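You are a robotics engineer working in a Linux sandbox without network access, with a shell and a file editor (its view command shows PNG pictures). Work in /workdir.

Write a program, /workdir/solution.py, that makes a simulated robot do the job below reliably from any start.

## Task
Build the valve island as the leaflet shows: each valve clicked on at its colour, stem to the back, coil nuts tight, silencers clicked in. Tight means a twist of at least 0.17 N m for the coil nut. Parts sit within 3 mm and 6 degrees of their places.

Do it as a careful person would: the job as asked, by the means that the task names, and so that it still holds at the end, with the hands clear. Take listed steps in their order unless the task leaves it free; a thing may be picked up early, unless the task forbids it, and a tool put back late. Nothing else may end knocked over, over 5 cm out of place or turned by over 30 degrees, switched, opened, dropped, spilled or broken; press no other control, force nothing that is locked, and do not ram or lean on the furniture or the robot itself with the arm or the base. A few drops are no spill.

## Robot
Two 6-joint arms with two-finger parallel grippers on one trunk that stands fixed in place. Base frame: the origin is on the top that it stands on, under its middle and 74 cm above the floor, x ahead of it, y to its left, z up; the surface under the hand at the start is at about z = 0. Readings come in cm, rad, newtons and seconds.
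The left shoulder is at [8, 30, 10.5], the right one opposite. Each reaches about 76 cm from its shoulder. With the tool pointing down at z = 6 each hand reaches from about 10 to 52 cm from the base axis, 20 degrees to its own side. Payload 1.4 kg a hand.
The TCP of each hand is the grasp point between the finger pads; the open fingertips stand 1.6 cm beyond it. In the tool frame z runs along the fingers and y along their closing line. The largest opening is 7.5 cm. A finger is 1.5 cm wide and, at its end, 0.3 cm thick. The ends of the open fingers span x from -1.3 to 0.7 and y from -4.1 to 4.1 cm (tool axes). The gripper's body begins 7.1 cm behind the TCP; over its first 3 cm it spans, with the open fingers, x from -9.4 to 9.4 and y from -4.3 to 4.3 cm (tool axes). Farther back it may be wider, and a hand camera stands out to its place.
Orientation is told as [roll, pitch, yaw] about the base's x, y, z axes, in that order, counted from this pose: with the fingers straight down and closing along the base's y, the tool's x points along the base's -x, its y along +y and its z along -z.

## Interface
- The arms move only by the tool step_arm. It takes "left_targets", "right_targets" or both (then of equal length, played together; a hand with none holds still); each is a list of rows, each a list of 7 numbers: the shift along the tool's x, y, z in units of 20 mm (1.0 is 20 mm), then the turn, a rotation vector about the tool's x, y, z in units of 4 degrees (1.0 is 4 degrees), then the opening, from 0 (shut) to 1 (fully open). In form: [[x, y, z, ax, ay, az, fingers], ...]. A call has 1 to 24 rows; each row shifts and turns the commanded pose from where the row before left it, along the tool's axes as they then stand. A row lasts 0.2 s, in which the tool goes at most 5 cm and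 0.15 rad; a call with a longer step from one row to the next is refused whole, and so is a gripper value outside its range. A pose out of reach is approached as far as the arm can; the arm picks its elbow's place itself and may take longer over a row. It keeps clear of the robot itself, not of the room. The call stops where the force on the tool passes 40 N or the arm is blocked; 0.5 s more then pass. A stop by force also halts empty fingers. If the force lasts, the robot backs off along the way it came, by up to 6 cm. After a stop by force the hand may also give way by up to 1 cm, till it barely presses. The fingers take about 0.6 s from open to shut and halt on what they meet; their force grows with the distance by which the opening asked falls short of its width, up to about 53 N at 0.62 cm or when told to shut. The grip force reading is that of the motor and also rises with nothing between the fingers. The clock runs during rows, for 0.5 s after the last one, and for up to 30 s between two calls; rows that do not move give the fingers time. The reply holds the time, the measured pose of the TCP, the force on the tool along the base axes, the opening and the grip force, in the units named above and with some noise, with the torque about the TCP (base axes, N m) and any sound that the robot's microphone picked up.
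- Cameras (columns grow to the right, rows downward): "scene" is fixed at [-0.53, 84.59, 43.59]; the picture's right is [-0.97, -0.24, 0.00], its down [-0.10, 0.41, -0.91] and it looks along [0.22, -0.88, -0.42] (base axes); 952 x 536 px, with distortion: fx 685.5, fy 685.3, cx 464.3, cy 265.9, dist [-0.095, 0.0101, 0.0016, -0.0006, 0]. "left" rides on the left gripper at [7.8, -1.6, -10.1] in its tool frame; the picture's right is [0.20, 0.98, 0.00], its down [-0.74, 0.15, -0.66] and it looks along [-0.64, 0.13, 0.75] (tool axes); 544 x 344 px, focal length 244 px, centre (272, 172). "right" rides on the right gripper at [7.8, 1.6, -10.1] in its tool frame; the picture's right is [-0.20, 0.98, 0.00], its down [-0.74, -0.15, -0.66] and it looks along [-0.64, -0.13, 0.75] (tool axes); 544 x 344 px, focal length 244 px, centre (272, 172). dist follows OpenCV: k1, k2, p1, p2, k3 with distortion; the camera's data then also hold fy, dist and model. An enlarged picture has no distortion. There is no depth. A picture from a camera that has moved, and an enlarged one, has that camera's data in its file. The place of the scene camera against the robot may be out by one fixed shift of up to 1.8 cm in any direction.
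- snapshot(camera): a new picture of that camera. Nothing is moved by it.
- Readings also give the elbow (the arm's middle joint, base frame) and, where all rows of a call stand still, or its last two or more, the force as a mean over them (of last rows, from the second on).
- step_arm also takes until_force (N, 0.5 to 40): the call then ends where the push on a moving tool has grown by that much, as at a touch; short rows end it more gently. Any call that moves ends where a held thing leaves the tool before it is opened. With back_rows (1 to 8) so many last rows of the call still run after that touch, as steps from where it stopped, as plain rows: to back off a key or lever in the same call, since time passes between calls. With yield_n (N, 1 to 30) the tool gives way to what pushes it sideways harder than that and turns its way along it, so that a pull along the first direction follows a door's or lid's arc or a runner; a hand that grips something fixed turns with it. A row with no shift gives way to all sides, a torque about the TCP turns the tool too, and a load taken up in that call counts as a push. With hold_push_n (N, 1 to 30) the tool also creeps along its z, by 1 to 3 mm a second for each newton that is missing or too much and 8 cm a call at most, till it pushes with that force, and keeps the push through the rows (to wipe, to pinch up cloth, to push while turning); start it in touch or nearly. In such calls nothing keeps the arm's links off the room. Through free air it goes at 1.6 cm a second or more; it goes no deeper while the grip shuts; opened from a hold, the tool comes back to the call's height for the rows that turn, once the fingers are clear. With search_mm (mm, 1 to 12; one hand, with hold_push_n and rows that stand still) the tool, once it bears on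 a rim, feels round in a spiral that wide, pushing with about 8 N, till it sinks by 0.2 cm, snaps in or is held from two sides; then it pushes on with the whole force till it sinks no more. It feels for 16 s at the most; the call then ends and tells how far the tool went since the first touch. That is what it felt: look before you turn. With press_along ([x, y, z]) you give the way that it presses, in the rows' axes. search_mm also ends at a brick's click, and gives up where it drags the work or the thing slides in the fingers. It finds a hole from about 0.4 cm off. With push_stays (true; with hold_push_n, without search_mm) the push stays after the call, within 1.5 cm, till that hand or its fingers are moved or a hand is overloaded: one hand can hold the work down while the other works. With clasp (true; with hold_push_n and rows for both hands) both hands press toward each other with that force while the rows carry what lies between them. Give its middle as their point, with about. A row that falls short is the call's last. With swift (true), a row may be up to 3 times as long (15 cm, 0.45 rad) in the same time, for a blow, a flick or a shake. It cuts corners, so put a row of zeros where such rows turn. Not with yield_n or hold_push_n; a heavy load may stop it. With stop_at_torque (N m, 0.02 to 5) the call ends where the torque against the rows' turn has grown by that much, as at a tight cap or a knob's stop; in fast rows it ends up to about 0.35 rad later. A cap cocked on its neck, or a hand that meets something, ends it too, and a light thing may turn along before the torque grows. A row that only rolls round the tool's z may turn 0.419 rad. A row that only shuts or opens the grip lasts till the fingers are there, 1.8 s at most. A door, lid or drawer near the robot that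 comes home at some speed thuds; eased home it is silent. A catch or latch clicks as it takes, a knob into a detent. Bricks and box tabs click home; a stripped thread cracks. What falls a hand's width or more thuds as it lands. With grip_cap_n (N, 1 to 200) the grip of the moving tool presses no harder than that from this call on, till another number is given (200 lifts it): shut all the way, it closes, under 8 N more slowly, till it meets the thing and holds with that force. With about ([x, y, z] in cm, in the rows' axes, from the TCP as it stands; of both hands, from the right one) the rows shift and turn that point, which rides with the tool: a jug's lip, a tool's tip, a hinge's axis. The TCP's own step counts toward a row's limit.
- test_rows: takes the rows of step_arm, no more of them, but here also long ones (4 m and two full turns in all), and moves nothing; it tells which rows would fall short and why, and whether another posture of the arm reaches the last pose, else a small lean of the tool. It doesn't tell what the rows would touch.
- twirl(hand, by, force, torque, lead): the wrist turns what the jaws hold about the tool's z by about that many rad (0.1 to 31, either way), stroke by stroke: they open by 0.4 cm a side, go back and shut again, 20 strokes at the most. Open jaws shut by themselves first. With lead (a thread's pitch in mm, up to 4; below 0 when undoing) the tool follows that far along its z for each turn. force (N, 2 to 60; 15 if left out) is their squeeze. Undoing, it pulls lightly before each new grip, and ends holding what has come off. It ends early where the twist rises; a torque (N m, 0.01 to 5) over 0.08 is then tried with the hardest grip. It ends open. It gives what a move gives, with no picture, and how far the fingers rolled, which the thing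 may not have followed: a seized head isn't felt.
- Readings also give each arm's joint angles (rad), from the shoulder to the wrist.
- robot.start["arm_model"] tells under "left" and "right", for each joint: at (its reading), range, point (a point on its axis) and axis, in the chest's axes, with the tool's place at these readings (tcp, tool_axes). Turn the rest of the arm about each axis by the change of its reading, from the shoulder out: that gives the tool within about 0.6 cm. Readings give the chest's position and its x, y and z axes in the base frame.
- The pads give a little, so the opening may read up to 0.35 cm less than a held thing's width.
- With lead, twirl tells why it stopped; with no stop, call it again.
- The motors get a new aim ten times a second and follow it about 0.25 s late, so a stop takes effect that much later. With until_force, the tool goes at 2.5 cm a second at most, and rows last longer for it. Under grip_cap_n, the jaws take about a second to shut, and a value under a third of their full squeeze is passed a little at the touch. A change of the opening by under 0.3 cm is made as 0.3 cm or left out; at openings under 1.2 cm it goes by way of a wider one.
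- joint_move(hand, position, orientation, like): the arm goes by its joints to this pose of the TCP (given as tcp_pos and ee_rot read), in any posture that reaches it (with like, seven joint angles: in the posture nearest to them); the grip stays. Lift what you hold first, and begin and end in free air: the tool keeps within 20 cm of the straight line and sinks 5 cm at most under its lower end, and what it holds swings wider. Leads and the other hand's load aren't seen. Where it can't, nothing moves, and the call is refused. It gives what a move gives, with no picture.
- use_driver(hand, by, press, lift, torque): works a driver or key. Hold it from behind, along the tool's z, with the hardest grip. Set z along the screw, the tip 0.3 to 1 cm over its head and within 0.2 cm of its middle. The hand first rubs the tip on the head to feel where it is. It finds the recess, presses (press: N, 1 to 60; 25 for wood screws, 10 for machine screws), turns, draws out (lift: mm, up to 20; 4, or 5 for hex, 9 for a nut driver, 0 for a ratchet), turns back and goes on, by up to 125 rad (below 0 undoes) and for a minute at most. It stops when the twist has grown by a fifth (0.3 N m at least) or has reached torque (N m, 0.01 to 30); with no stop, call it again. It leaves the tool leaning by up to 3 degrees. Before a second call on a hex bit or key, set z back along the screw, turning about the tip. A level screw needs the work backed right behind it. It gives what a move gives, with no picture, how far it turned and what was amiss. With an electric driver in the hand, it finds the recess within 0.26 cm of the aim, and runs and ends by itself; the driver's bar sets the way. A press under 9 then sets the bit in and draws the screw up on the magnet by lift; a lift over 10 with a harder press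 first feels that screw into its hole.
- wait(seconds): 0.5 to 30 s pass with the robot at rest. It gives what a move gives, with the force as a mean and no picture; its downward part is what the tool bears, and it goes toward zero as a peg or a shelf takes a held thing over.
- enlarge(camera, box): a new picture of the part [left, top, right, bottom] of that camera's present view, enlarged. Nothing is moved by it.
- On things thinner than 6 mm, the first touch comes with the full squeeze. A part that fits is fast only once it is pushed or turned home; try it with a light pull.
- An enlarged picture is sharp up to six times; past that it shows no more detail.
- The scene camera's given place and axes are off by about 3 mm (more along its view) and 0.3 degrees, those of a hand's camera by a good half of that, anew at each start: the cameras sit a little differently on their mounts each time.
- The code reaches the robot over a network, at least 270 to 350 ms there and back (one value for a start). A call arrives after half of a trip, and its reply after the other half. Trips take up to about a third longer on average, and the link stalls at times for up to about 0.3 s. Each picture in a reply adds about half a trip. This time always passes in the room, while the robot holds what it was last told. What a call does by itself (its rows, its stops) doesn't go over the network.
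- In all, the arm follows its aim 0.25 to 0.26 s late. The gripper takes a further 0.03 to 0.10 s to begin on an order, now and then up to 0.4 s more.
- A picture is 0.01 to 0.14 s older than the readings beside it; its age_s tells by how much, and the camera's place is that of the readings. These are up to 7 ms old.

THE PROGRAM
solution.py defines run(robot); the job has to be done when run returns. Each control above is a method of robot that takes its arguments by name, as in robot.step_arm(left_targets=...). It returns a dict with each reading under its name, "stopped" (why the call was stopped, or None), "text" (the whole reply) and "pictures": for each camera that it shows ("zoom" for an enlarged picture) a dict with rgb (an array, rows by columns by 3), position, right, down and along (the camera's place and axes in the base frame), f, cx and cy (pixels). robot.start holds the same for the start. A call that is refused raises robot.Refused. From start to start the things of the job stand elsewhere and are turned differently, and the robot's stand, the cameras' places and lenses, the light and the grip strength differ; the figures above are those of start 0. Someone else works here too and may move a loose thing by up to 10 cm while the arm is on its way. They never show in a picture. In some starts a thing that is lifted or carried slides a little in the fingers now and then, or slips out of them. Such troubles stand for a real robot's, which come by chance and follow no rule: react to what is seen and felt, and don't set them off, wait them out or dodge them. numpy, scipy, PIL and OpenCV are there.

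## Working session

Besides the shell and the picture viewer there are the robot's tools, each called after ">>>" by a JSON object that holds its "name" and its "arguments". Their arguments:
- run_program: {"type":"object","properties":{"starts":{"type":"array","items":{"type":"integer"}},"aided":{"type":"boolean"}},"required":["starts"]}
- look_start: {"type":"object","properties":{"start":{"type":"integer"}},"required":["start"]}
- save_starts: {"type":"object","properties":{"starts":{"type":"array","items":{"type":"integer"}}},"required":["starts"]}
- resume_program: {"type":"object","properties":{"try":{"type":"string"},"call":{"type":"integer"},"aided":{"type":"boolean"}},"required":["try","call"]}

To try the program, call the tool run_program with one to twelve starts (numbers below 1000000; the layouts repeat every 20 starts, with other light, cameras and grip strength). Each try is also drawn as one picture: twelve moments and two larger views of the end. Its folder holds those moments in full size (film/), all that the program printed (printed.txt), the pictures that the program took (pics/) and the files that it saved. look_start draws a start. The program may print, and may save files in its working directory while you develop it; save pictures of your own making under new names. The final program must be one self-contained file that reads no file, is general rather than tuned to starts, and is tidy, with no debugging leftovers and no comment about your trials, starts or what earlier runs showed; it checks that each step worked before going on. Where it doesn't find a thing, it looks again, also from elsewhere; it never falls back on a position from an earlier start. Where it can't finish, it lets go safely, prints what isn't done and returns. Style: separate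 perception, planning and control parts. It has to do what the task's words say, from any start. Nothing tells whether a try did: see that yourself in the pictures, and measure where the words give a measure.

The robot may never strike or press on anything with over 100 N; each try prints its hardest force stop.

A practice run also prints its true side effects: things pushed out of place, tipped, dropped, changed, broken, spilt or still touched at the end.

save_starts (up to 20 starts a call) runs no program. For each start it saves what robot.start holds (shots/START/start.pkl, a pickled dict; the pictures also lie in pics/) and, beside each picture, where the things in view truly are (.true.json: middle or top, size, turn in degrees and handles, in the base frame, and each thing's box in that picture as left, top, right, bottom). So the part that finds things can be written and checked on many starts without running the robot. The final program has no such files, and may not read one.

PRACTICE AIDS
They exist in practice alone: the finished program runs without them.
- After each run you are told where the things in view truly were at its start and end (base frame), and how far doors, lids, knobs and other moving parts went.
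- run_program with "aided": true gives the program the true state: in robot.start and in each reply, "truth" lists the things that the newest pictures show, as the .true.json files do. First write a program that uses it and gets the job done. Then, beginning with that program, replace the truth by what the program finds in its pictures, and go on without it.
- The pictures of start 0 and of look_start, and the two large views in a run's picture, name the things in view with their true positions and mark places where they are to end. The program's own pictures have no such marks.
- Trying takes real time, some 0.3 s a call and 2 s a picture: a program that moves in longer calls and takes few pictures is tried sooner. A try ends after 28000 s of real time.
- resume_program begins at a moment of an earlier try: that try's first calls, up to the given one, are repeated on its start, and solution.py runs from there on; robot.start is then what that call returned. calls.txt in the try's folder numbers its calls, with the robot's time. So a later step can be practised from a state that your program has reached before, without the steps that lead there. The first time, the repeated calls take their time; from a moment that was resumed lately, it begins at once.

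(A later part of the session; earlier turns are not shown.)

```bash
cd /workdir; cat src/e_scene.py src/f_kinematics.py
```

```text
# ======================================================================================
# Perception: the scene as it is known from all pictures
# ======================================================================================

GOOD_PART, FAIR_PART, GOOD_MANIFOLD = 0.55, 0.4, 0.55
WORK_ZONE = 37
LOOKS = {"brass": ["brass", "glare"]}


class Part:
    """A part. While it is held, grip is its pose in the tool's frame; once it is mounted, seat is its y on the manifold."""

    def __init__(self, kind, pose, quality):
        self.kind, self.pose, self.quality = kind, pose, quality
        self.grip, self.seat, self.mishaps = None, None, 0
        self.tight, self.turns, self.proud = kind is not NUT, 0.0, 0.0
        self.label = np.zeros(4)

    @property
    def mounted(self):
        return self.seat is not None

    @property
    def middle(self):
        return moved(self.pose, self.kind.body)

    @property
    def label_known(self):
        second, first = np.sort(self.label)[-2:]
        return first - second > 1.2

    def weigh_label(self, shot, others):
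        """Adds a picture's evidence on a coil's label, and turns the pose so that the label is on its -x face."""
        self.label += label_evidence(shot, self.pose, others)
        side = int(self.label.argmax())
        self.pose, self.label = self.pose @ spins(4)[side], np.roll(self.label, -side)


class Clutter:
    """What else stands on the table: wherever no picture has shown the bare mat, or a known thing, behind a place."""

    CELL = 0.5
    LEVELS = np.array([0.3, 1.0, 2.0, 3.5, 5.0, 7.0, 9.0, 11.0, 13.0])

    def __init__(self):
        axes = [np.arange(low, high, self.CELL) for low, high in zip(FIELD_LOW, FIELD_HIGH)]
        self.upright = np.stack(np.meshgrid(*axes, self.LEVELS, indexing="ij"), -1).astype(np.float32)
        self.leaning = self.upright + np.outer(self.LEVELS / LEAFLET_SLOPE, X).astype(np.float32)
        self.unseen = np.ones((2, *self.upright.shape[:3]), bool)
        self._field = None

    def carve(self, shot, known, held=()):
        mat = cv2.morphologyEx((shot.colours.like("mat") > 0.5).astype(np.uint8), cv2.MORPH_OPEN, round_kernel(5))
        tape = (shot.colours.like("yellow") > 0.3) & cv2.dilate(mat, round_kernel(21))
        floor = cv2.morphologyEx(mat | tape | shot.covered(known), cv2.MORPH_CLOSE, round_kernel(5))
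        floor = (floor > 0) & ~shot.covered(shot.hand_bodies() + list(held))
        for points, unseen in zip((self.upright, self.leaning), self.unseen):
            pixels = shot.pixels(points[unseen])
            free = shot.view.inside(pixels)
            free[free] = floor[tuple(pixels[free, ::-1].astype(int).T)]
            unseen[unseen] = ~free
        self._field = None

    def heights(self):
        """Columns where something may stand, and slopes where a leaflet may lean."""
        columns = np.r_[0, self.LEVELS[1:], self.LEVELS[-1] + 1][np.cumprod(self.unseen[0], axis=2).sum(2)]
        columns = ndimage.grey_opening(columns, size=(2, 2))
        leaning = ndimage.binary_opening(self.unseen[1].all(2), np.ones((3, 16)))
        leaning[:int((24 - FIELD_LOW[0]) / self.CELL)] = False
        columns[ndimage.binary_dilation(leaning, np.ones((11, 3)))] = 0
        behind = np.cumsum(np.cumsum(leaning, axis=0) > 0, axis=0) * self.CELL
        return np.where(behind > 0, np.minimum(behind * LEAFLET_SLOPE, 27), columns)

    def distance(self, points):
        if self._field is None:
            heights = self.heights()[..., None]
            empty = (np.arange(64) * self.CELL > heights) | (heights == 0)
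            self._field = (ndimage.distance_transform_edt(empty) * self.CELL - 0.25).astype(np.float32)
        index = (points - np.r_[FIELD_LOW, 0]) / self.CELL
        return ndimage.map_coordinates(self._field, index.T, order=1, mode="nearest")


class Scene:
    def __init__(self, calibration):
        self.calibration = calibration
        self.colours, self.manifold_shape, self.rack = None, None, None
        self.parts, self.clutter, self.last_seen = [], Clutter(), {}

    @property
    def manifold(self):
        return self.calibration.manifold()

    def fixtures(self):
        return [(self.manifold_shape, self.manifold)] + ([] if self.rack is None else [(RACK, self.rack)])

    def bodies(self, without=None):
        """The known things, but for the table and for what is held."""
        return self.fixtures() + [(p.kind.shape, p.pose) for p in self.parts if p is not without and p.grip is None]

    def surroundings(self, shot, without=None):
        """Everything that shows in a shot, but for one part."""
        held = [(p.kind.shape, shot.tool @ p.grip) for p in self.parts if p.grip is not None and p is not without]
        return shot.hand_bodies() + self.bodies(without) + held + [(TABLE, np.eye(4))]

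    def loose(self, kind):
        return [p for p in self.parts if p.kind is kind and not p.mounted]

    def missing(self, kind):
        return NEEDED[kind] - sum(p.kind is kind for p in self.parts)

    def forget(self, part, place, fallen):
        """Notes that a part is lost near a place."""
        self.parts.remove(part)
        self.last_seen[part.kind] = (place, fallen)

    def fit_held(self, shot, part):
        """A held part's pose in the tool's frame: near where it was, unless it fits clearly better farther off."""
        lever, others, best = adjoint(inverse(part.grip)), self.surroundings(shot, part), None
        for shift, swing, turn in ((0.15, 1.5, 0.8), (0.4, 7, 1.5), (0.9, 16, 3)):
            if swing < 10 or best.quality < 0.72:
                doubt = lever @ spread((shift, 0.12, shift), np.array([turn, swing, turn]) * DEG) @ lever.T
                fit = fit_part(shot, part.kind.shape, shot.tool @ part.grip, doubt, others)
                best = fit if best is None or fit.quality > best.quality + 0.04 else best
        log("  grip", "q %.2f share %.2f" % (best.quality, best.share), to_step(inverse(shot.tool) @ best.pose @ inverse(part.grip)) * (1, 1, 1, 57, 57, 57))  #dev
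        show(shot, best, part.kind.name)  #dev
        return inverse(shot.tool) @ best.pose if best.quality > FAIR_PART else part.grip

    def fit_seated(self, shot, part, y):
        """Fits a part that has been let go at a seat: on its guides, unless it fits clearly better off them."""
        seat, others = self.manifold @ part.kind.seated(y), self.surroundings(shot, part)
        guided, loose = (fit_part(shot, part.kind.shape, shifted(seat, 0.2 * Z), doubt, others) for doubt in (
            spread((0.04, 0.04, 0.35), (DEG, DEG, 3 * DEG)), spread((0.4, 0.4, 0.5), 7 * DEG)))
        fit = loose if loose.quality > guided.quality + 0.06 else guided
        show(shot, fit, part.kind.name)  #dev
        log("  off seat", part.kind.name, "q %.2f %.2f share %.2f" % (guided.quality, loose.quality, fit.share), to_step(inverse(seat) @ fit.pose) * (1, 1, 1, 57, 57, 57), truth_of(part, fit.pose))  #dev
        fit.quality *= fit.share > 0.3
        return fit

    def off_seat(self, shot, part, y, fit):
        """Takes in a fit of a part at a seat. Returns the part's small step from the seat."""
        part.pose = fit.pose
        if part.kind is COIL:
            part.weigh_label(shot, self.surroundings(shot, part))
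        return to_step(inverse(self.manifold @ part.kind.seated(y)) @ part.pose) * (1, 1, 1, 1, 1, not part.kind.round)

    def find_manifold(self, shots):
        """Looks for the manifold by its tabs and takes in the best sight of it."""
        lever = adjoint(frame((-3.4, 0, DECK)))
        doubt, sights = lever @ spread((0.3, 0.3, 0.8), (4 * DEG, 4 * DEG, 2 * DEG)) @ lever.T, []
        for shot in shots:
            others = shot.hand_bodies() + [(TABLE, np.eye(4))]
            for pose, order in manifold_guesses(shot):
                if self.colours in (None, order):
                    fit = fit_model(shot.view, shot.camera, manifold_shape(order), pose, doubt, others)
                    if fit.quality > GOOD_MANIFOLD and fit.count > 100:
                        sights.append((fit.quality * math.sqrt(fit.count), fit, shot, order))
        if not sights:
            return False
        _, fit, shot, order = max(sights, key=lambda sight: sight[0])
        if self.colours is None:
            self.colours, self.manifold_shape = order, manifold_shape(order)
            self.calibration.state[:3] = *fit.pose[:2, 3], math.atan2(fit.pose[1, 0], fit.pose[0, 0])
        self._learn(shot, fit)
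        return True

    def sight_manifold(self, shot):
        """Fits the manifold where it is expected, and learns from that where the camera is."""
        doubt = 6 * self.calibration.doubt(shot.hand, shot.q)
        island, members = self.manifold_shape, [self.manifold_shape]
        for part in self.parts:
            if part.mounted and part.kind in VALVES.values():
                island = island.joined(part.kind.shape, part.kind.seated(part.seat))
                members.append(part.kind.shape)
        others = [body for body in self.surroundings(shot) if body[0] not in members]
        fit = fit_model(shot.view, shot.camera, island, self.manifold, doubt, others)
        show(shot, fit)  #dev
        if fit.quality > GOOD_MANIFOLD and fit.count > 80:
            self._learn(shot, fit)
        return shot.sighted is not None

    def _learn(self, shot, fit):
        seen = inverse(shot.camera) @ fit.pose
        self.calibration.learn(shot.hand, shot.q, seen, fit.covariance)
        shot.sighted = self.calibration.blend(shot.hand, shot.q, seen, fit.covariance)
        for part in self.parts:
            if part.mounted:
                part.pose = self.manifold @ part.kind.seated(part.seat)

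    def _ways(self, kind, place, fallen):
        """The ways in which a part that is seen at a place may rest, each with the height of what carries it."""
        if self.rack is None:
            at_rack = kind is GASKET
        else:
            at_rack = RACK.distance(moved(inverse(self.rack), place[None]))[0] < 2.5
        levels = {0.0}
        if fallen:
            firm = [(p.kind.shape, p.pose) for p in self.parts if p.mounted] + self.fixtures()
            depths = [cast(firm, place * (1, 1, 0) + offset + 20 * Z, -Z[None])[0][0] for offset in (0, X, -X, Y, -Y)]
            levels |= {round(20 - depth, 1) for depth in depths if np.isfinite(depth)}
        ways = {(n, level) for n in range(len(kind.rests) if fallen else kind.usual) for level in levels}
        if kind is SILENCER or (kind is GASKET and at_rack):
            ways.discard((0, 0.0))
        if at_rack and kind.stored:
            ways.add((0, kind.stored))
        return sorted(ways)

    def _judge(self, kind, pose, shots, without=None):
        """Fits a guess in the first shot and checks it in the two others that show it best."""
        def fitted(shot, start, shift, yaw):
            return fit_part(shot, kind.shape, start, resting_doubt(start, shift, yaw), self.surroundings(shot, without))

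        fits = [fitted(shots[0], pose, 0.25, 7 * DEG)]
        pose, middle = fits[0].pose, moved(fits[0].pose, kind.body)
        if fits[0].quality < 0.7 * GOOD_PART or fits[0].share < 0.5:
            return 0.0, pose
        corners = moved(pose, kind.shape.solids[0].corners)
        showing = [s for s in shots[1:] if s.sees(corners).mean() > 0.8]
        showing.sort(key=lambda s: np.linalg.norm(s.camera[:3, 3] - middle))
        fits += [fit for fit in (fitted(s, pose, 0.2, 4 * DEG) for s in showing[:2]) if fit.share > 0.6]
        places = np.array([moved(fit.pose, kind.body) for fit in fits])
        qualities = np.array([fit.quality for fit in fits])
        mean = np.average(places, axis=0, weights=qualities ** 2 + 1e-9)
        scatter = np.linalg.norm(places - mean, axis=1).mean()
        return (qualities.mean() + qualities.max()) / 2 - 0.3 * max(0, scatter - 0.12), shifted(pose, mean - middle)

    def identify(self, kinds, place, shots, fallen, without=None):
        """The part that best explains a patch of colour in the first shot, or None."""
        others, found = self.surroundings(shots[0], without)[:-1], []
        for kind in kinds:
            for pose, way in resting_guesses(shots[0], kind, place, self._ways(kind, place, fallen), others):
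                quality, pose = self._judge(kind, pose, shots, without)
                found.append(Part(kind, pose, quality - (way >= kind.usual) * (0.22 if kind is NUT else 0.04)))
        best = max(found, key=lambda part: part.quality, default=None)
        return best if best and best.quality > GOOD_PART else None

    def search(self, shots, wanted=tuple(NEEDED), near=None, fallen=False):
        """Looks in shots for the wanted parts that are missing: in the work zone, or round a place."""
        hidden = [shot.covered(self.surroundings(shot), but=("mat", "white", "deck", "mirror")) for shot in shots]
        for colour in dict.fromkeys(kind.colour for kind in wanted if self.missing(kind) > 0):
            kinds = [kind for kind in NEEDED if kind.colour == colour]
            seeds = [(shot, place) for shot, mask in zip(shots, hidden) for look in LOOKS.get(colour, [colour])
                     for place in patches(shot, look, mask) if self._may_lie_at(place, near)]
            seeds.sort(key=lambda seed: np.linalg.norm(seed[0].camera[:3, 3] - seed[1]))
            found, refused = [], []
            for shot, place in seeds:
                ray = unit(place - shot.camera[:3, 3])[None]
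                if (np.isfinite(cast([(p.kind.shape, p.pose) for p in found], shot.camera[:3, 3], ray)[0][0])
                        or sum(np.linalg.norm(place - other) < 2 for other in refused) >= 4):
                    continue
                part = self.identify(kinds, place, [shot] + [s for s in shots if s is not shot], fallen)
                if part and all(np.linalg.norm(part.middle - p.middle) > 1.7 for p in found + self.parts):
                    found.append(part)
                else:
                    refused.append(place)
            for part in sorted(found, key=lambda p: -p.quality):
                if self.missing(part.kind) > 0:
                    self.parts.append(part)
                    for shot in shots if part.kind is COIL else ():
                        part.weigh_label(shot, self.surroundings(shot, part))

    def _may_lie_at(self, place, near):
        x, y, _ = moved(inverse(self.manifold), place)
        if near is not None:
            return np.linalg.norm(place - near) < 16
        return abs(y) < WORK_ZONE and x < 29 and np.linalg.norm(place[:2]) > 5

    def find_rack(self, shots):
        """Fits the rack under the gaskets that it holds."""
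        sights = []
        for gasket, post in itertools.product([p for p in self.loose(GASKET) if p.pose[2, 3] > 1], POSTS):
            pose = frame(gasket.pose[:3, 3] * (1, 1, 0), self.manifold[:3, :3]) @ frame(-Y * post)
            for shot in sorted(shots, key=lambda s: -s.sees(moved(pose, RACK.skin[::10])).mean())[:2]:
                fit = fit_model(shot.view, shot.camera, RACK, pose, resting_doubt(pose, 0.3, 2 * DEG), self.surroundings(shot))
                sights.append((fit.quality * math.sqrt(fit.count), fit.quality, fit.pose))
        _, quality, pose = max(sights, key=lambda sight: sight[0], default=(0, 0, None))
        self.rack = pose if quality > 0.45 else None

    def carve(self, shots):
        for shot in shots:
            held = [(p.kind.shape, shot.tool @ p.grip) for p in self.parts if p.grip is not None]
            self.clutter.carve(shot, self.bodies(), held)


# ======================================================================================
# Kinematics of the arms, and their calibration against the manifold
# ======================================================================================

HANDS = ("left", "right")
TOOL_DOWN = np.diag([-1.0, 1.0, -1.0])
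STIFFNESS = np.array([80.0, 80.0, 80.0, 10.0, 10.0, 10.0])


def about(axis, angles):
    """Rotations about one of the three axes, for an array of angles."""
    i, j = (axis + 1) % 3, (axis + 2) % 3
    R = np.zeros((*np.shape(angles), 3, 3))
    R[..., axis, axis] = 1
    R[..., i, i] = R[..., j, j] = np.cos(angles)
    R[..., j, i] = np.sin(angles)
    R[..., i, j] = -R[..., j, i]
    return R


def read_pose(reply, hand):
    roll, pitch, yaw = reply[hand + "_ee_rot"]
    return frame(reply[hand + "_tcp_pos"], about(2, yaw) @ about(1, pitch) @ about(0, roll) @ TOOL_DOWN)


def read_camera(picture):
    u, _, v = np.linalg.svd(np.c_[picture["right"], picture["down"], picture["along"]])
    return frame(picture["position"], u @ v)


class Chain:
    """An arm with a waist, three pitch joints and a wrist whose two axes meet. Works on arrays of postures."""

    def __init__(self, model, chest):
        used = [i for i, (low, high) in enumerate(model["range"]) if high > low]
        at, points, axes, self.limits = (np.array(model[k], float)[used] for k in ("at", "point", "axis", "range"))
        self.signs = np.sign([axes[0, 2], 1, 1, 1, axes[4, 0], axes[5, 2]])
        self.base = (points[0] + chest) * (1, 1, 0)
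        wrist = points[5] + axes[5] * ((points[4] - points[5]) @ axes[5])
        upper, fore = points[2] - points[1], points[3] - points[2]
        self.shoulder = np.array([np.hypot(*(points[1] - points[0])[:2]), points[1, 2] + chest[2]])
        self.lengths = [np.linalg.norm(link) for link in (upper, fore, wrist - points[3])]
        self.crook = angle_between(upper, fore) - at[2]
        self.tool = np.array(model["tool_axes"]) @ (model["tcp"] - wrist)
        self.barred = []

    def joints(self, q):
        """Where the shoulder, the elbow, the forearm's end and the wrist are."""
        slopes = np.cumsum(q[..., 1:4], axis=-1) + (0, self.crook, 0)
        links = np.stack([np.sin(slopes), np.cos(slopes)], axis=-1) * np.array(self.lengths)[:, None]
        planar = self.shoulder + np.cumsum(np.concatenate([0 * links[..., :1, :], links], axis=-2), axis=-2)
        waist = self.signs[0] * q[..., :1]
        return self.base + np.stack([planar[..., 0] * np.cos(waist), planar[..., 0] * np.sin(waist), planar[..., 1]], -1)

    def wrist_axes(self, q):
        return about(2, self.signs[0] * q[..., 0]) @ about(1, q[..., 1:4].sum(-1) - math.pi)

    def forward(self, q):
        T = np.zeros((*q.shape[:-1], 4, 4))
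        T[..., :3, :3] = (self.wrist_axes(q) @ about(0, self.signs[4] * (q[..., 4] - math.pi / 2))
                          @ about(2, self.signs[5] * q[..., 5]) @ TOOL_DOWN)
        T[..., :3, 3] = self.joints(q)[..., 3, :] + T[..., :3, :3] @ self.tool
        T[..., 3, 3] = 1
        return T

    def backward(self, T):
        """The postures for tool poses, whatever the joints' limits."""
        wrist = T[..., :3, 3] - T[..., :3, :3] @ self.tool - self.base
        waist = np.arctan2(wrist[..., 1], wrist[..., 0])
        R = about(2, -waist) @ T[..., :3, :3] @ TOOL_DOWN
        pitch = np.arctan2(R[..., 0, 2], R[..., 2, 2]) + math.pi
        lean, roll = -np.arcsin(np.clip(R[..., 1, 2], -1, 1)), np.arctan2(R[..., 1, 0], R[..., 1, 1])
        upper, fore, drop = self.lengths
        out = np.hypot(wrist[..., 0], wrist[..., 1]) - drop * np.sin(pitch) - self.shoulder[0]
        up = wrist[..., 2] - drop * np.cos(pitch) - self.shoulder[1]
        bend = np.arccos(np.clip((out ** 2 + up ** 2 - upper ** 2 - fore ** 2) / (2 * upper * fore), -1, 1))
        shoulder = np.arctan2(out, up) - np.arctan2(fore * np.sin(bend), upper + fore * np.cos(bend))
        elbow = bend - self.crook
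        return self.signs * np.stack([waist, shoulder, elbow, pitch - shoulder - elbow, lean, roll], -1) + (
            0, 0, 0, 0, math.pi / 2, 0)

    def margin(self, q):
        """How far postures are from the nearest limit of a joint, or from a stretched elbow."""
        return np.minimum(np.minimum(q - self.limits[:, 0], self.limits[:, 1] - q).min(-1), q[..., 2] - 0.55)

    def slope(self, q, point):
        """How a point of the tool moves with each joint."""
        poses = self.forward(q + 1e-5 * np.eye(7, 6))
        places = poses[:, :3, :3] @ point + poses[:, :3, 3]
        return (places[:6] - places[6]) / 1e-5

    def wind_up(self, q, force, point):
        """How far the joints' aims must lead for the tool to press with a force (N) at a point of its own."""
        return self.slope(q, point) @ force / 100 / STIFFNESS


class Calibration:
    """Where the tools and their cameras truly are for given readings; learnt from sights of the manifold.

    The state holds the manifold's place and turn, then for each arm six joint offsets, a shift and
    a small step of the camera on its mount.
    """

    RESIDUE = spread(0.09, 0.35 * DEG)

    def __init__(self, start):
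        self.chains = {h: Chain(start["arm_model"][h], np.array(start["chest position"])) for h in HANDS}
        self.mounts = {h: inverse(read_pose(start, h)) @ read_camera(start["pictures"][h]) for h in HANDS}
        self.rest = {h: self.chains[h].backward(read_pose(start, h)) for h in HANDS}
        arm = np.r_[np.array([1, 1, 1.5, 3.5, 3, 1.5]) * DEG, [0.35] * 3, [0.15] * 3, [0.2 * DEG] * 3]
        self.state, self.covariance = np.zeros(33), np.diag(np.r_[30, 30, 0.3, arm, arm] ** 2)

    def _terms(self, hand, state=None):
        terms = (self.state if state is None else state)[3 + 15 * HANDS.index(hand):][:15]
        rest = self.chains[hand].forward(self.rest[hand] + np.outer((0, 1), terms[:6]))[:, :3, 3]
        return terms[:6], terms[6:9] + rest[0] - rest[1], terms[9:]

    def manifold(self, state=None):
        x, y, turn = (self.state if state is None else state)[:3]
        return frame((x, y, 0), about(2, turn))

    def tool(self, hand, q, state=None):
        offsets, shift, _ = self._terms(hand, state)
        T = self.chains[hand].forward(q + offsets)
        T[..., :3, 3] += shift
        return T

    def mount(self, hand, state=None):
        return self.mounts[hand] @ from_step(self._terms(hand, state)[2])

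    def camera(self, hand, q, state=None):
        return self.tool(hand, q, state) @ self.mount(hand, state)

    def posture(self, hand, T):
        """The readings at which the tool truly is at the given poses."""
        offsets, shift, _ = self._terms(hand)
        T = np.array(T)
        T[..., :3, 3] -= shift
        return self.chains[hand].backward(T) - offsets

    def leaning_posture(self, hand, T):
        """As posture; but where the wrist cannot pitch down so far, the tool leans outward as little as it must."""
        chain, T = self.chains[hand], np.array(T)
        for _ in range(5):
            q = self.posture(hand, T)
            excess, waist = np.maximum(0, q[..., 3] - chain.limits[3, 1] + 0.035), chain.signs[0] * q[..., 0]
            T[..., :3, :3] = about(2, waist) @ about(1, -0.6 * excess) @ about(2, -waist) @ T[..., :3, :3]
        return q

    def expect(self, hand, q, state=None):
        """The manifold's pose in the camera, its change with the state, and the noise of that model."""
        state = self.state if state is None else state
        seen = [inverse(self.camera(hand, q, x)) @ self.manifold(x) for x in state + 1e-5 * np.eye(34, 33, -1)]
        slope = np.array([to_step(inverse(seen[0]) @ T) for T in seen[1:]]).T / 1e-5
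        lever = adjoint(inverse(self.manifold(state)) @ self.tool(hand, q, state))
        return seen[0], slope, lever @ self.RESIDUE @ lever.T

    def doubt(self, hand, q):
        """Covariance of a small step of the manifold, as that camera would see it."""
        _, slope, noise = self.expect(hand, q)
        return slope @ self.covariance @ slope.T + noise

    def learn(self, hand, q, seen, covariance):
        """Takes in the manifold's pose as one camera saw it."""
        state = self.state
        for _ in range(3):
            expected, slope, noise = self.expect(hand, q, state)
            gain = self.covariance @ slope.T @ np.linalg.inv(slope @ self.covariance @ slope.T + noise + covariance)
            state = self.state + gain @ (to_step(inverse(expected) @ seen) + slope @ (state - self.state))
        self.state = state
        self.covariance = self.covariance - gain @ slope @ self.covariance
        self.covariance = (self.covariance + self.covariance.T) / 2

    def blend(self, hand, q, seen, covariance):
        """The likeliest pose of the manifold in the camera, from a sight of it and from the model."""
        expected, _, noise = self.expect(hand, q)
        return expected @ from_step(noise @ np.linalg.solve(noise + covariance, to_step(inverse(expected) @ seen)))
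```

```bash
cd /workdir; cat src/g_planning.py
```

```text
# ======================================================================================
# Planning: room for the hand, routes, viewpoints, and grasps with the regrasps between them
# ======================================================================================

PARKED = np.array([-0.8, -0.15, 1.55, 1.35, 1.57, 0.8])
READY = np.array([0.0, -0.1, 1.7, 1.35, 1.57, 0.0])
ROUTE_CLEARANCE, JOINT_MARGIN = 1.5, 0.06
LEAST_GAP, REGRASP_COST = 0.7, 2.5
NUT_GRIP, STROKE_STEP = 0.5, 0.05


def carried(poses, points):
    """Points of a body at each of many poses."""
    return points @ poses[..., :3, :3].swapaxes(-1, -2) + poses[..., None, :3, 3]


def balls(points, radius):
    """Rows of x, y, z and radius."""
    return np.c_[points, np.full(len(points), radius)]


@functools.lru_cache
def hand_balls(hand, opening):
    """Balls that cover a hand, in the tool's frame."""
    parts = [balls(PALM.solids[0].skin(1.6), 0.5), balls([(-4.4, 0, z) for z in (-11, -14, -17)], 3.6)]
    lens = np.array([8.5, -1.8 if hand == "left" else 1.8, -10.9])
    parts += [balls([lens, lens - 1.5 * Z], 2.1), balls(np.linspace((-1.4, 0, -12), lens, 8), 1.1)]
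    for sign, finger in FINGERS.items():
        tip, blade, root = finger.solids
        for points, radius in ((np.vstack([tip.corners, tip.skin(0.55)]), 0.0), (blade.skin(1.1), 0.25), (root.skin(1.5), 0.4)):
            parts.append(balls(points + Y * sign * opening / 2, radius))
    return np.vstack(parts)


class Room:
    """How much room a hand has among the things of the scene and the robot's own body."""

    def __init__(self, scene, hand, postures, without=None):
        self.scene, self.hand, self.calibration = scene, hand, scene.calibration
        self.chain = self.calibration.chains[hand]
        fixed = [(TRUNK, np.eye(4))] + [(ARM_BASE, frame(chain.base)) for chain in self.calibration.chains.values()]
        self.bodies = [(shape, inverse(pose)) for shape, pose in scene.bodies(without) + fixed]
        other = HANDS[1 - HANDS.index(hand)]
        chain, q = self.calibration.chains[other], postures[other]
        shoulder, elbow, fore, wrist = chain.joints(q)
        self.robot = np.vstack([balls(np.linspace(shoulder, elbow, 7), 5.0), balls(np.linspace(elbow, fore, 7), 8.0),
                                balls([wrist, *moved(chain.forward(q), [(-4, 0, -7), (0, 0, -2), (7, 0, -11)])], 6.5)])

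    def at_points(self, points, radii=0.0):
        """Distances of points, or of balls, from everything but the table; they count up to 3 cm."""
        room = np.full(len(points), 3.0) + radii
        if self.scene.manifold_shape is not None:
            room = np.minimum(room, self.scene.clutter.distance(points) - 0.2)
        for shape, into in self.bodies:
            local = moved(into, points)
            close = np.maximum(shape.low - local, local - shape.high).max(1) < room
            if close.any():
                room[close] = np.minimum(room[close], shape.distance(local[close]))
        return room - radii

    def around(self, q, opening, load=None):
        """For each posture, the hand's distance from things, its height above the table and its distance from the arms."""
        cover = hand_balls(self.hand, round(opening, 1))
        if load is not None:
            cover = np.vstack([cover, balls(load, 0.1)])
        points, radii = carried(self.calibration.tool(self.hand, q), cover[:, :3]), cover[:, 3]
        things = self.at_points(points.reshape(-1, 3), np.tile(radii, len(q))).reshape(len(q), -1).min(1)
        joints = self.chain.joints(q)
        wrist = np.stack([joints[:, 2], joints[:, 3], joints[:, 3] + self.chain.wrist_axes(q)[:, :, 0] * 5], axis=1)
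        things = np.minimum(things, self.at_points(wrist.reshape(-1, 3), 4.0).reshape(-1, 3).min(1))
        some = (radii > 1) | (np.arange(len(radii)) % 4 == 0)
        robot = self._from_robot(q, np.concatenate([points[:, some], wrist], axis=1), np.r_[radii[some], 4.5, 3.5, 3.8])
        return np.array([things, (points[..., 2] - radii).min(1), robot])

    def _from_robot(self, q, points, radii):
        """For each posture, the distance of its balls from the arms, and from postures that the robot has barred."""
        joints = self.chain.joints(q)
        upper_arm = np.linspace(joints[:, 0], joints[:, 1], 7, axis=1)
        middles = np.concatenate([upper_arm, np.broadcast_to(self.robot[:, :3], (len(q), len(self.robot), 3))], axis=1)
        gaps = np.linalg.norm(points[:, :, None] - middles[:, None], axis=3) - np.r_[[4.6] * 7, self.robot[:, 3]]
        barred = [12 * np.abs(q - posture).max(1) - 2 for posture in self.chain.barred]
        return np.min([(gaps.min(2) - radii).min(1), *barred], axis=0)

    def clearance(self, q, opening):
        return self.around(np.atleast_2d(q), opening).min(0)

    def joint_margin(self, tools, rise):
        """How far the joints stay from their limits at tool poses, and on rising from them."""
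        return np.minimum(*(self.chain.margin(self.calibration.posture(self.hand, frame(Z * up) @ tools)) for up in (0, rise)))

    def _raised(self, q, up, back):
        T = self.chain.forward(q)
        q = self.chain.backward(shifted(T, up * Z - back * unit((T[:3, 3] - self.chain.base) * (1, 1, 0))))
        return np.clip(q, self.chain.limits[:, 0] + 0.04, self.chain.limits[:, 1] - 0.04)

    def _spare(self, path, opening, load):
        """The least room that is to spare on a path; near its ends less is asked for."""
        q = np.vstack([np.linspace(a, b, 2 + int(np.abs(b - a).max() / 0.04)) for a, b in zip(path, path[1:])])
        room = self.around(q, opening, load)
        along = np.r_[0, np.cumsum(np.linalg.norm(np.diff(self.chain.forward(q)[:, :3, 3], axis=0), axis=1))]
        asked = np.minimum(room[:, :1] + 0.2 * along, room[:, -1:] + 0.2 * (along[-1] - along)) - 0.25
        return (room - np.minimum(asked, ROUTE_CLEARANCE)).min()

    def route(self, start, end, opening, load=None):
        """Postures that lead clear of everything from one posture to another, or None."""
        lifts = [(0, 0), (3, 0), (6, 0), (9, 0), (13, 0), (3, 5), (8, 5), (13, 8), (18, 12)]
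        firsts, lasts = ([self._raised(q, *lift) for lift in lifts] for q in (start, end))
        paths = [np.array([start, a, b, end]) for a in firsts for b in lasts]
        paths.sort(key=lambda path: np.linalg.norm(np.diff(path[:, :4], axis=0), axis=1).sum())
        paths += [np.array([start, a, READY, b, end]) for a in firsts[2::2] for b in lasts[2::2]]
        best = (-0.8, None)
        for path in paths:
            spare = self._spare(path, opening, load)
            if spare >= 0:
                return path[1:]
            best = max(best, (spare, path[1:]), key=lambda pair: pair[0])
        return best[1]

    def viewpoint(self, q_now, points, distance, random, normals=None, opening=0.4):
        """A posture from which the camera sees points well, from the side of their normals. Returns its worth too."""
        count, mount = 3000, self.calibration.mount(self.hand)
        yaw, pitch, roll = random.uniform((-math.pi, -0.6, -0.4), (math.pi, 0.6, 0.4), (count, 3)).T
        tools = np.tile(np.eye(4), (count, 1, 1))
        tools[:, :3, :3] = about(2, yaw) @ about(1, pitch) @ about(0, roll) @ TOOL_DOWN
        sights = np.c_[random.uniform((-0.4, -0.5), (0.4, -0.25), (count, 2)), np.ones(count)]
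        sights *= distance * random.uniform(0.85, 1.3, (count, 1)) / np.linalg.norm(sights, axis=1, keepdims=True)
        tools[:, :3, 3] = points.mean(0) - (tools[:, :3, :3] @ moved(mount, sights)[..., None])[..., 0]
        q = self.calibration.posture(self.hand, tools)
        reached = (self.chain.margin(q) > JOINT_MARGIN) & (tools[:, 2, 3] > 5)
        q, tools = q[reached], tools[reached]
        offsets = points - (tools @ mount)[:, None, :3, 3]
        local, ranges = offsets @ (tools @ mount)[:, :3, :3], np.linalg.norm(offsets, axis=2)
        rays = offsets / ranges[..., None]
        worth = (np.abs(local[..., :2]) < local[..., 2:] * (1.05, 0.66)).all(2) * distance / ranges
        if normals is None:
            worth = worth * ramp(-rays[..., 2], 0.3, 0.8) * (1 - 0.3 * ramp(-rays[..., 2], 0.9, 0.97))
        else:
            worth = worth * ramp(-(rays * normals).sum(2), 0.2, 0.5)
        effort = 0.04 * np.abs(q - q_now).sum(1)
        best = (0.0, None)
        for i in np.argsort(effort - worth.mean(1))[:80]:
            if worth[i].mean() - effort[i] > best[0] and self.clearance(q[i], opening)[0] > 2:
                bodies = hand_bodies(tools[i], opening) + self.scene.bodies()
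                seen = cast(bodies, (tools[i] @ mount)[:3, 3], rays[i])[0] > ranges[i] - 0.3
                best = max(best, ((worth[i] * seen).mean() - effort[i], q[i]), key=lambda pair: pair[0])
        return best


@functools.lru_cache
def grasps_of(kind):
    """All grasps of a kind of part: the tool's pose in the part's frame, the width gripped, and a cost."""
    poses, widths, costs = [], [], []
    for point, axis, width, depths, aside in kind.pinches:
        hand = hand_balls("left", round(width + LEAST_GAP, 1))
        endwise = axis[2] != 0
        closings = (axis,) if kind.round and not endwise else (axis, -axis)
        steps = range(1 if kind.round and endwise else 48)
        for closing, step, depth, side in itertools.product(closings, steps, depths, sorted({-aside, 0, aside})):
            z = rotation(axis * step * 7.5 * DEG) @ (X if endwise else -Z)
            x = np.cross(closing, z)
            T = frame(point + (depth - FINGER_TIP) * z + side * x, np.c_[x, closing, z])
            if (kind.shape.distance(moved(T, hand[:, :3])) - hand[:, 3]).min() > 0.2:
                poses.append(T)
                widths.append(width)
                costs.append(0.5 * (1 - depth / max(depths)) + 0.3 * (width > 4) + 0.6 * (side != 0))
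    return np.array(poses), np.array(widths), np.array(costs)


class Place:
    """Somewhere that a part may be, and how far the hand must be able to rise there; a seat has its y on the manifold."""

    def __init__(self, pose, rise, y=None):
        self.pose, self.rise, self.y, self.final = pose, rise, y, y is not None


def rise_over(kind, pose):
    """How far the hand must rise for its fingertips to clear a part."""
    return np.ptp(moved(pose, kind.shape.corners)[:, 2]) + 1.5


class Move:
    """One carry: which hand takes which part with what tool pose and width, and where the part goes."""

    def __init__(self, part, hand, tool, width, place, put, cost):
        self.part, self.hand, self.tool, self.width = part, hand, tool, width
        self.place, self.put, self.cost = place, put, cost


class Carrying:
    """Plans how one part gets to one of its goals, if need be by way of free spots on the table.

    A node is one hand in one grasp with the part at one place. Nodes are costed roughly in bulk, and checked
    for room only when the cheapest chain of carries uses them. The slant is a further cost on the directions of
    the tool's axes, which brings about other grasps than those that have led to trouble.
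    """

    def __init__(self, scene, part, goals, slant, spots=(), width=None):
        self.scene, self.part = scene, part
        self.grasps, self.widths, self.grasp_costs = grasps_of(part.kind)
        if part.grip is not None:
            self.grasps = np.concatenate([self.grasps, inverse(part.grip)[None]])
            self.widths, self.grasp_costs = np.r_[self.widths, width], np.r_[self.grasp_costs, 1.0]
        self.rooms = {hand: Room(scene, hand, dict.fromkeys(HANDS, PARKED), part) for hand in HANDS}
        self.places, self.nodes = [], []
        self._add([Place(part.pose, rise_over(part.kind, part.pose))])
        self._add(goals)
        for rest, period in part.kind.rests[part.kind is SILENCER:part.kind.usual] if len(spots) else ():
            yaws = np.arange(0, FULL, 20 * DEG) if period else [0.0]
            rise = rise_over(part.kind, rest)
            self._add([Place(frame(spot, about(2, yaw)) @ rest, rise) for spot in spots for yaw in yaws])
        self.place, self.hand, self.grasp, self.tool, self.cost = (np.concatenate(a) for a in zip(*self.nodes))
        self.key = self.hand * len(self.grasps) + self.grasp
        self.cost += (self.tool[:, :3, :3] * slant).sum((1, 2)) + np.linalg.norm(slant, axis=0).sum()
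        self.final = np.array([place.final for place in self.places])[self.place]
        self.checked = np.zeros(len(self.cost), bool)

    def _add(self, places):
        """Adds the nodes of places that differ only by a shift and a yaw."""
        first, final, kind = len(self.places), places[0].final, self.part.kind
        self.places += places
        local = (kind.alike[:, None] @ self.grasps).reshape(-1, 4, 4)
        grasp = np.tile(np.arange(len(self.grasps)), len(kind.alike))
        tools = places[0].pose @ local
        cover = hand_balls("left", 3.0)
        lowest = (tools[:, 2, :3] @ cover[:, :3].T + tools[:, 2, 3:] - cover[:, 3]).min(1)
        tilt = np.arccos(np.clip(-tools[:, 2, 2], -1, 1))
        keep = (lowest > 0.04) & (np.abs(tools[:, 2, 1]) < 0.2) & (tilt < (kind.seat.tilt if final else 1.05))
        cost = (self.grasp_costs[grasp] + (1.5 if final else 0.6) * tilt + 2 * np.abs(tools[:, 2, 1]))[keep]
        tools = np.array([place.pose for place in places])[:, None] @ local[keep]
        if final:
            cost = cost + 0.3 * (1 + tools[..., 0, 0]) + 2 * np.maximum(0, -tools[..., 2, 0] - 0.35)
        for number, hand in enumerate(HANDS):
            margin = self.rooms[hand].joint_margin(tools, places[0].rise)
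            place, index = np.nonzero(margin > JOINT_MARGIN)
            self.nodes.append((first + place, np.full(len(place), number), grasp[keep][index], tools[place, index],
                               (cost + 3 * np.maximum(0, 0.25 - margin))[place, index]))

    def _check(self, node):
        hand, place = HANDS[self.hand[node]], self.places[self.place[node]]
        room, q = self.rooms[hand], self.scene.calibration.posture(hand, self.tool[node])
        things, table, arms = room.around(q[None], self.widths[self.grasp[node]] + LEAST_GAP)[:, 0]
        things = min(things, arms)
        if self.place[node] and not place.final:
            things = min(things, room.at_points(moved(place.pose, self.part.kind.shape.skin)).min() - 1)
        self.checked[node] = True
        self.cost[node] += np.inf if things < 0.1 else 2.5 * max(0, 0.7 - things) + 4 * max(0, 0.25 - table)

    def _cheapest(self, held):
        """The nodes of the cheapest chain: take, put, take, put and so on; a held part is not taken first."""
        start, between_ = self.place == 0, (self.place > 0) & ~self.final
        putting = np.where(self.final, self.cost, np.inf)
        for _ in range(4):
            onward = np.full(2 * len(self.grasps), np.inf)
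            np.minimum.at(onward, self.key, putting)
            taking = self.cost + onward[self.key]
            leaving = np.full(len(self.places), np.inf)
            np.minimum.at(leaving, self.place, taking)
            putting = np.where(between_, self.cost + REGRASP_COST + leaving[self.place], putting)
        choice, chain = np.where(start, taking, np.inf) if held is None else np.where(held, putting, np.inf), []
        if not np.isfinite(choice.min(initial=np.inf)):
            return np.inf, []
        total = choice.min()
        while not (chain and self.final[chain[-1]]):
            chain.append(node := int(choice.argmin()))
            if (len(chain) + (held is not None)) % 2:
                choice = np.where(self.key == self.key[node], putting, np.inf)
            else:
                choice = np.where(self.place == self.place[node], taking, np.inf)
        return total, chain

    def _solve(self, held=None):
        for _ in range(600):
            total, chain = self._cheapest(held)
            if self.checked[chain].all():
                return total, chain
            for node in chain:
                if not self.checked[node]:
                    self._check(node)
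        return np.inf, []

    def first_move(self):
        for node in np.flatnonzero(self.place == 0):
            self._check(node)
        total, chain = self._solve()
        return self._move(*chain[:2], total) if chain else None

    def move_of_held(self, hand):
        """Where the part goes next from the grip that a hand has on it."""
        total, chain = self._solve(self.key == (HANDS.index(hand) + 1) * len(self.grasps) - 1)
        return self._move(chain[0], chain[0], total) if chain else None

    def _move(self, take, put, total):
        return Move(self.part, HANDS[self.hand[take]], self.tool[take], self.widths[self.grasp[take]],
                    self.places[self.place[put]], self.tool[put], total)


def free_spots(scene, part, random, count=14):
    """Spots of bare table, well spread, where a part can be set down and taken again."""
    x, y = np.meshgrid(np.arange(11.0, 44, 1.5), scene.manifold[1, 3] + np.arange(-27.0, 27, 1.5))
    spots = np.c_[x.ravel(), y.ravel(), np.zeros(x.size)]
    room = Room(scene, HANDS[0], dict.fromkeys(HANDS, PARKED), part)
    ring = np.vstack([about(2, np.arange(8) * math.pi / 4) @ X * radius for radius in (1.5, 4)]) + Z * 0.5
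    spots = spots[room.at_points((spots[:, None] + ring).reshape(-1, 3)).reshape(len(spots), -1).min(1) > 1.5]
    chosen = list(spots[random.permutation(len(spots))[:1]])
    while 0 < len(chosen) < min(count, len(spots)):
        chosen.append(spots[np.linalg.norm(spots[:, None] - chosen, axis=2).min(1).argmax()])
    return chosen


def plan_move(scene, parts, goals, random, variety):
    """The first carry of the cheapest way to bring one of the parts to one of the goals, or None."""
    def cheapest(moves):
        return min(filter(None, moves), key=lambda move: move.cost, default=None)

    slant = random.normal(0, 0.15, (3, 3)) * variety
    direct = cheapest(Carrying(scene, part, goals, slant).first_move() for part in parts)
    if direct and direct.cost < REGRASP_COST + 2:
        return direct
    return cheapest(Carrying(scene, part, goals, slant, free_spots(scene, part, random)).first_move() for part in parts)


def plan_held(scene, part, hand, width, goals, random):
    """The carry for a part that is in a hand already, or None."""
    return Carrying(scene, part, goals, np.zeros((3, 3)), free_spots(scene, part, random), width).move_of_held(hand)


def plan_lay_down(scene, part, hand, tool, random):
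    """A carry that lays a held part on the nearest bare table just as it hangs, or None."""
    room, pose = Room(scene, hand, dict.fromkeys(HANDS, PARKED)), tool @ part.grip
    lowest = min(moved(pose, part.kind.shape.corners)[:, 2].min(), tool[2, 3] - FINGER_TIP)
    for shift in sorted(free_spots(scene, part, random, 40) - np.r_[pose[:2, 3], lowest], key=np.linalg.norm):
        put = shifted(tool, shift)
        q = scene.calibration.posture(hand, put)
        if room.joint_margin(put, 4) > 0 and room.around(q[None], FULL_OPENING)[::2].min() > 0:
            return Move(part, hand, tool, None, Place(shifted(pose, shift), rise_over(part.kind, pose)), put, 0)
    return None


def adapted(scene, move):
    """A move with its end made to suit the grip that the hand truly has, or None if it then lacks room."""
    put = nearest_tool(move.part.kind, move.place.pose, move.part.grip, move.put)
    room = Room(scene, move.hand, dict.fromkeys(HANDS, PARKED))
    things, table, arms = room.around(scene.calibration.posture(move.hand, put)[None], move.width + LEAST_GAP)[:, 0]
    if room.joint_margin(put, move.place.rise) < JOINT_MARGIN / 3 or min(things, arms) < -0.1 or table < -0.35:
        return None
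    return Move(move.part, move.hand, move.tool, move.width, move.place, put, move.cost)


def seat_pose(scene, kind, y, above=0.0):
    return scene.manifold @ kind.seated(y, above)


def seat_of(scene, kind, y):
    """Where a part is let go at a station or port; the place's rise takes it just clear of what it goes over."""
    return Place(seat_pose(scene, kind, y, kind.seat.drop), kind.seat.entry - kind.seat.drop + 1.0, y)


def nearest_tool(kind, pose, grip, near):
    """The tool pose that has a held part at a pose: of those that are alike, the nearest to another."""
    if kind.round:
        R = (inverse(pose) @ near @ grip)[:3, :3]
        return pose @ turned(Z * math.atan2(R[1, 0] - R[0, 1], R[0, 0] + R[1, 1])) @ inverse(grip)
    return min(pose @ kind.alike @ inverse(grip), key=lambda tool: separation(tool, near)[1])


def upright_tools(pose, tip, yaws):
    """Tool poses that point down along a pose's z, with the fingertips at a height above its origin."""
    return np.array([pose @ frame(Z * (tip + FINGER_TIP), about(2, yaw) @ TOOL_DOWN) for yaw in yaws])


def turnable(scene, hand, tools):
    """Which tool poses a hand can take, leaning by no more than a grip on a nut allows."""
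    calibration, chain = scene.calibration, scene.calibration.chains[hand]
    q = calibration.leaning_posture(hand, tools)
    upright = (calibration.tool(hand, q)[:, :3, 2] * tools[:, :3, 2]).sum(1) > math.cos(3.5 * DEG)
    return upright & (chain.margin(q) > 0.02) & (np.abs(q[:, 5]) < chain.limits[5, 1] - 0.12)


def plan_stroke(scene, hand, y):
    """The yaws, clockwise, of the longest stroke that a hand can give the nut at a station."""
    yaws = np.arange(FULL, -FULL, -STROKE_STEP)
    runs, count = ndimage.label(turnable(scene, hand, upright_tools(seat_pose(scene, NUT, y), NUT_GRIP, yaws)))
    return max((yaws[runs == n + 1] for n in range(count)), key=len, default=yaws[:0])


def plan_first_stroke(scene, hand, y, tool):
    """Tool poses that turn a held nut clockwise about its stem, by up to half a turn."""
    seat = seat_pose(scene, NUT, y)
    tools = seat @ np.array([turned(-Z * angle) for angle in np.arange(0, HALF, STROKE_STEP)]) @ inverse(seat) @ tool
    return tools[:max(1, np.cumprod(turnable(scene, hand, tools)).sum())]


def plan_nut_entry(scene, move):
    """The tool's pose for putting a held nut on: with room for a first stroke, and a view from the front or back."""
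    seat, room = move.place.pose, Room(scene, move.hand, dict.fromkeys(HANDS, PARKED))
    tools = seat @ NUT.alike @ inverse(seat) @ move.put
    strokes = np.array([len(plan_first_stroke(scene, move.hand, move.place.y, tool)) for tool in tools]) * STROKE_STEP
    worth = np.minimum(strokes, 1.6) + np.abs(tools[:, 0, 0]) - 0.2 * tools[:, 0, 0]
    return tools[np.argmax(worth + 40 * np.minimum(room.joint_margin(tools, move.place.rise), JOINT_MARGIN))]


def plan_upright(scene, part, y, tip, opening, yaw_step):
    """The hand and tool pose that best bring the fingertips down to a height on a part at its seat."""
    tools, choices = upright_tools(seat_pose(scene, part.kind, y), tip, np.arange(0, FULL, yaw_step)), []
    for hand in HANDS:
        room = Room(scene, hand, dict.fromkeys(HANDS, PARKED), part)
        worth = np.minimum(room.joint_margin(tools, 5), 0.3 * room.clearance(scene.calibration.posture(hand, tools), opening))
        choices += [(min(w, 0.25) - 0.03 * T[0, 0], hand, T) for w, T in zip(worth, tools) if w > 0.02]
    return max(choices, key=lambda choice: choice[0], default=(0, None, None))[1:]


def search_places(scene, near):
    """Places to look at for a part that is missing: round where it was last, then all over the table."""
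    around = [] if near is None else [near * (1, 1, 0) + 9 * way for way in (0 * X, Y, -Y, X, -X)]
    return around + [moved(scene.manifold, (x, y, 0)) for y in (0, 20, -20, 33, -33) for x in (15, -7)]


def manifold_views(scene, hand):
    """Postures high over the manifold, much like those in which the hand will work on it."""
    chain, side = scene.calibration.chains[hand], 1 if hand == "left" else -1
    tools = [scene.manifold @ frame((x, side * y, 15), about(2, side * yaw) @ TOOL_DOWN)
             for x, y, yaw in ((-2, 9, 0.5), (-2, 0, 0), (-3, -6, -0.5))]
    return [q for q in chain.backward(np.array(tools)) if chain.margin(q) > 0.02]
```

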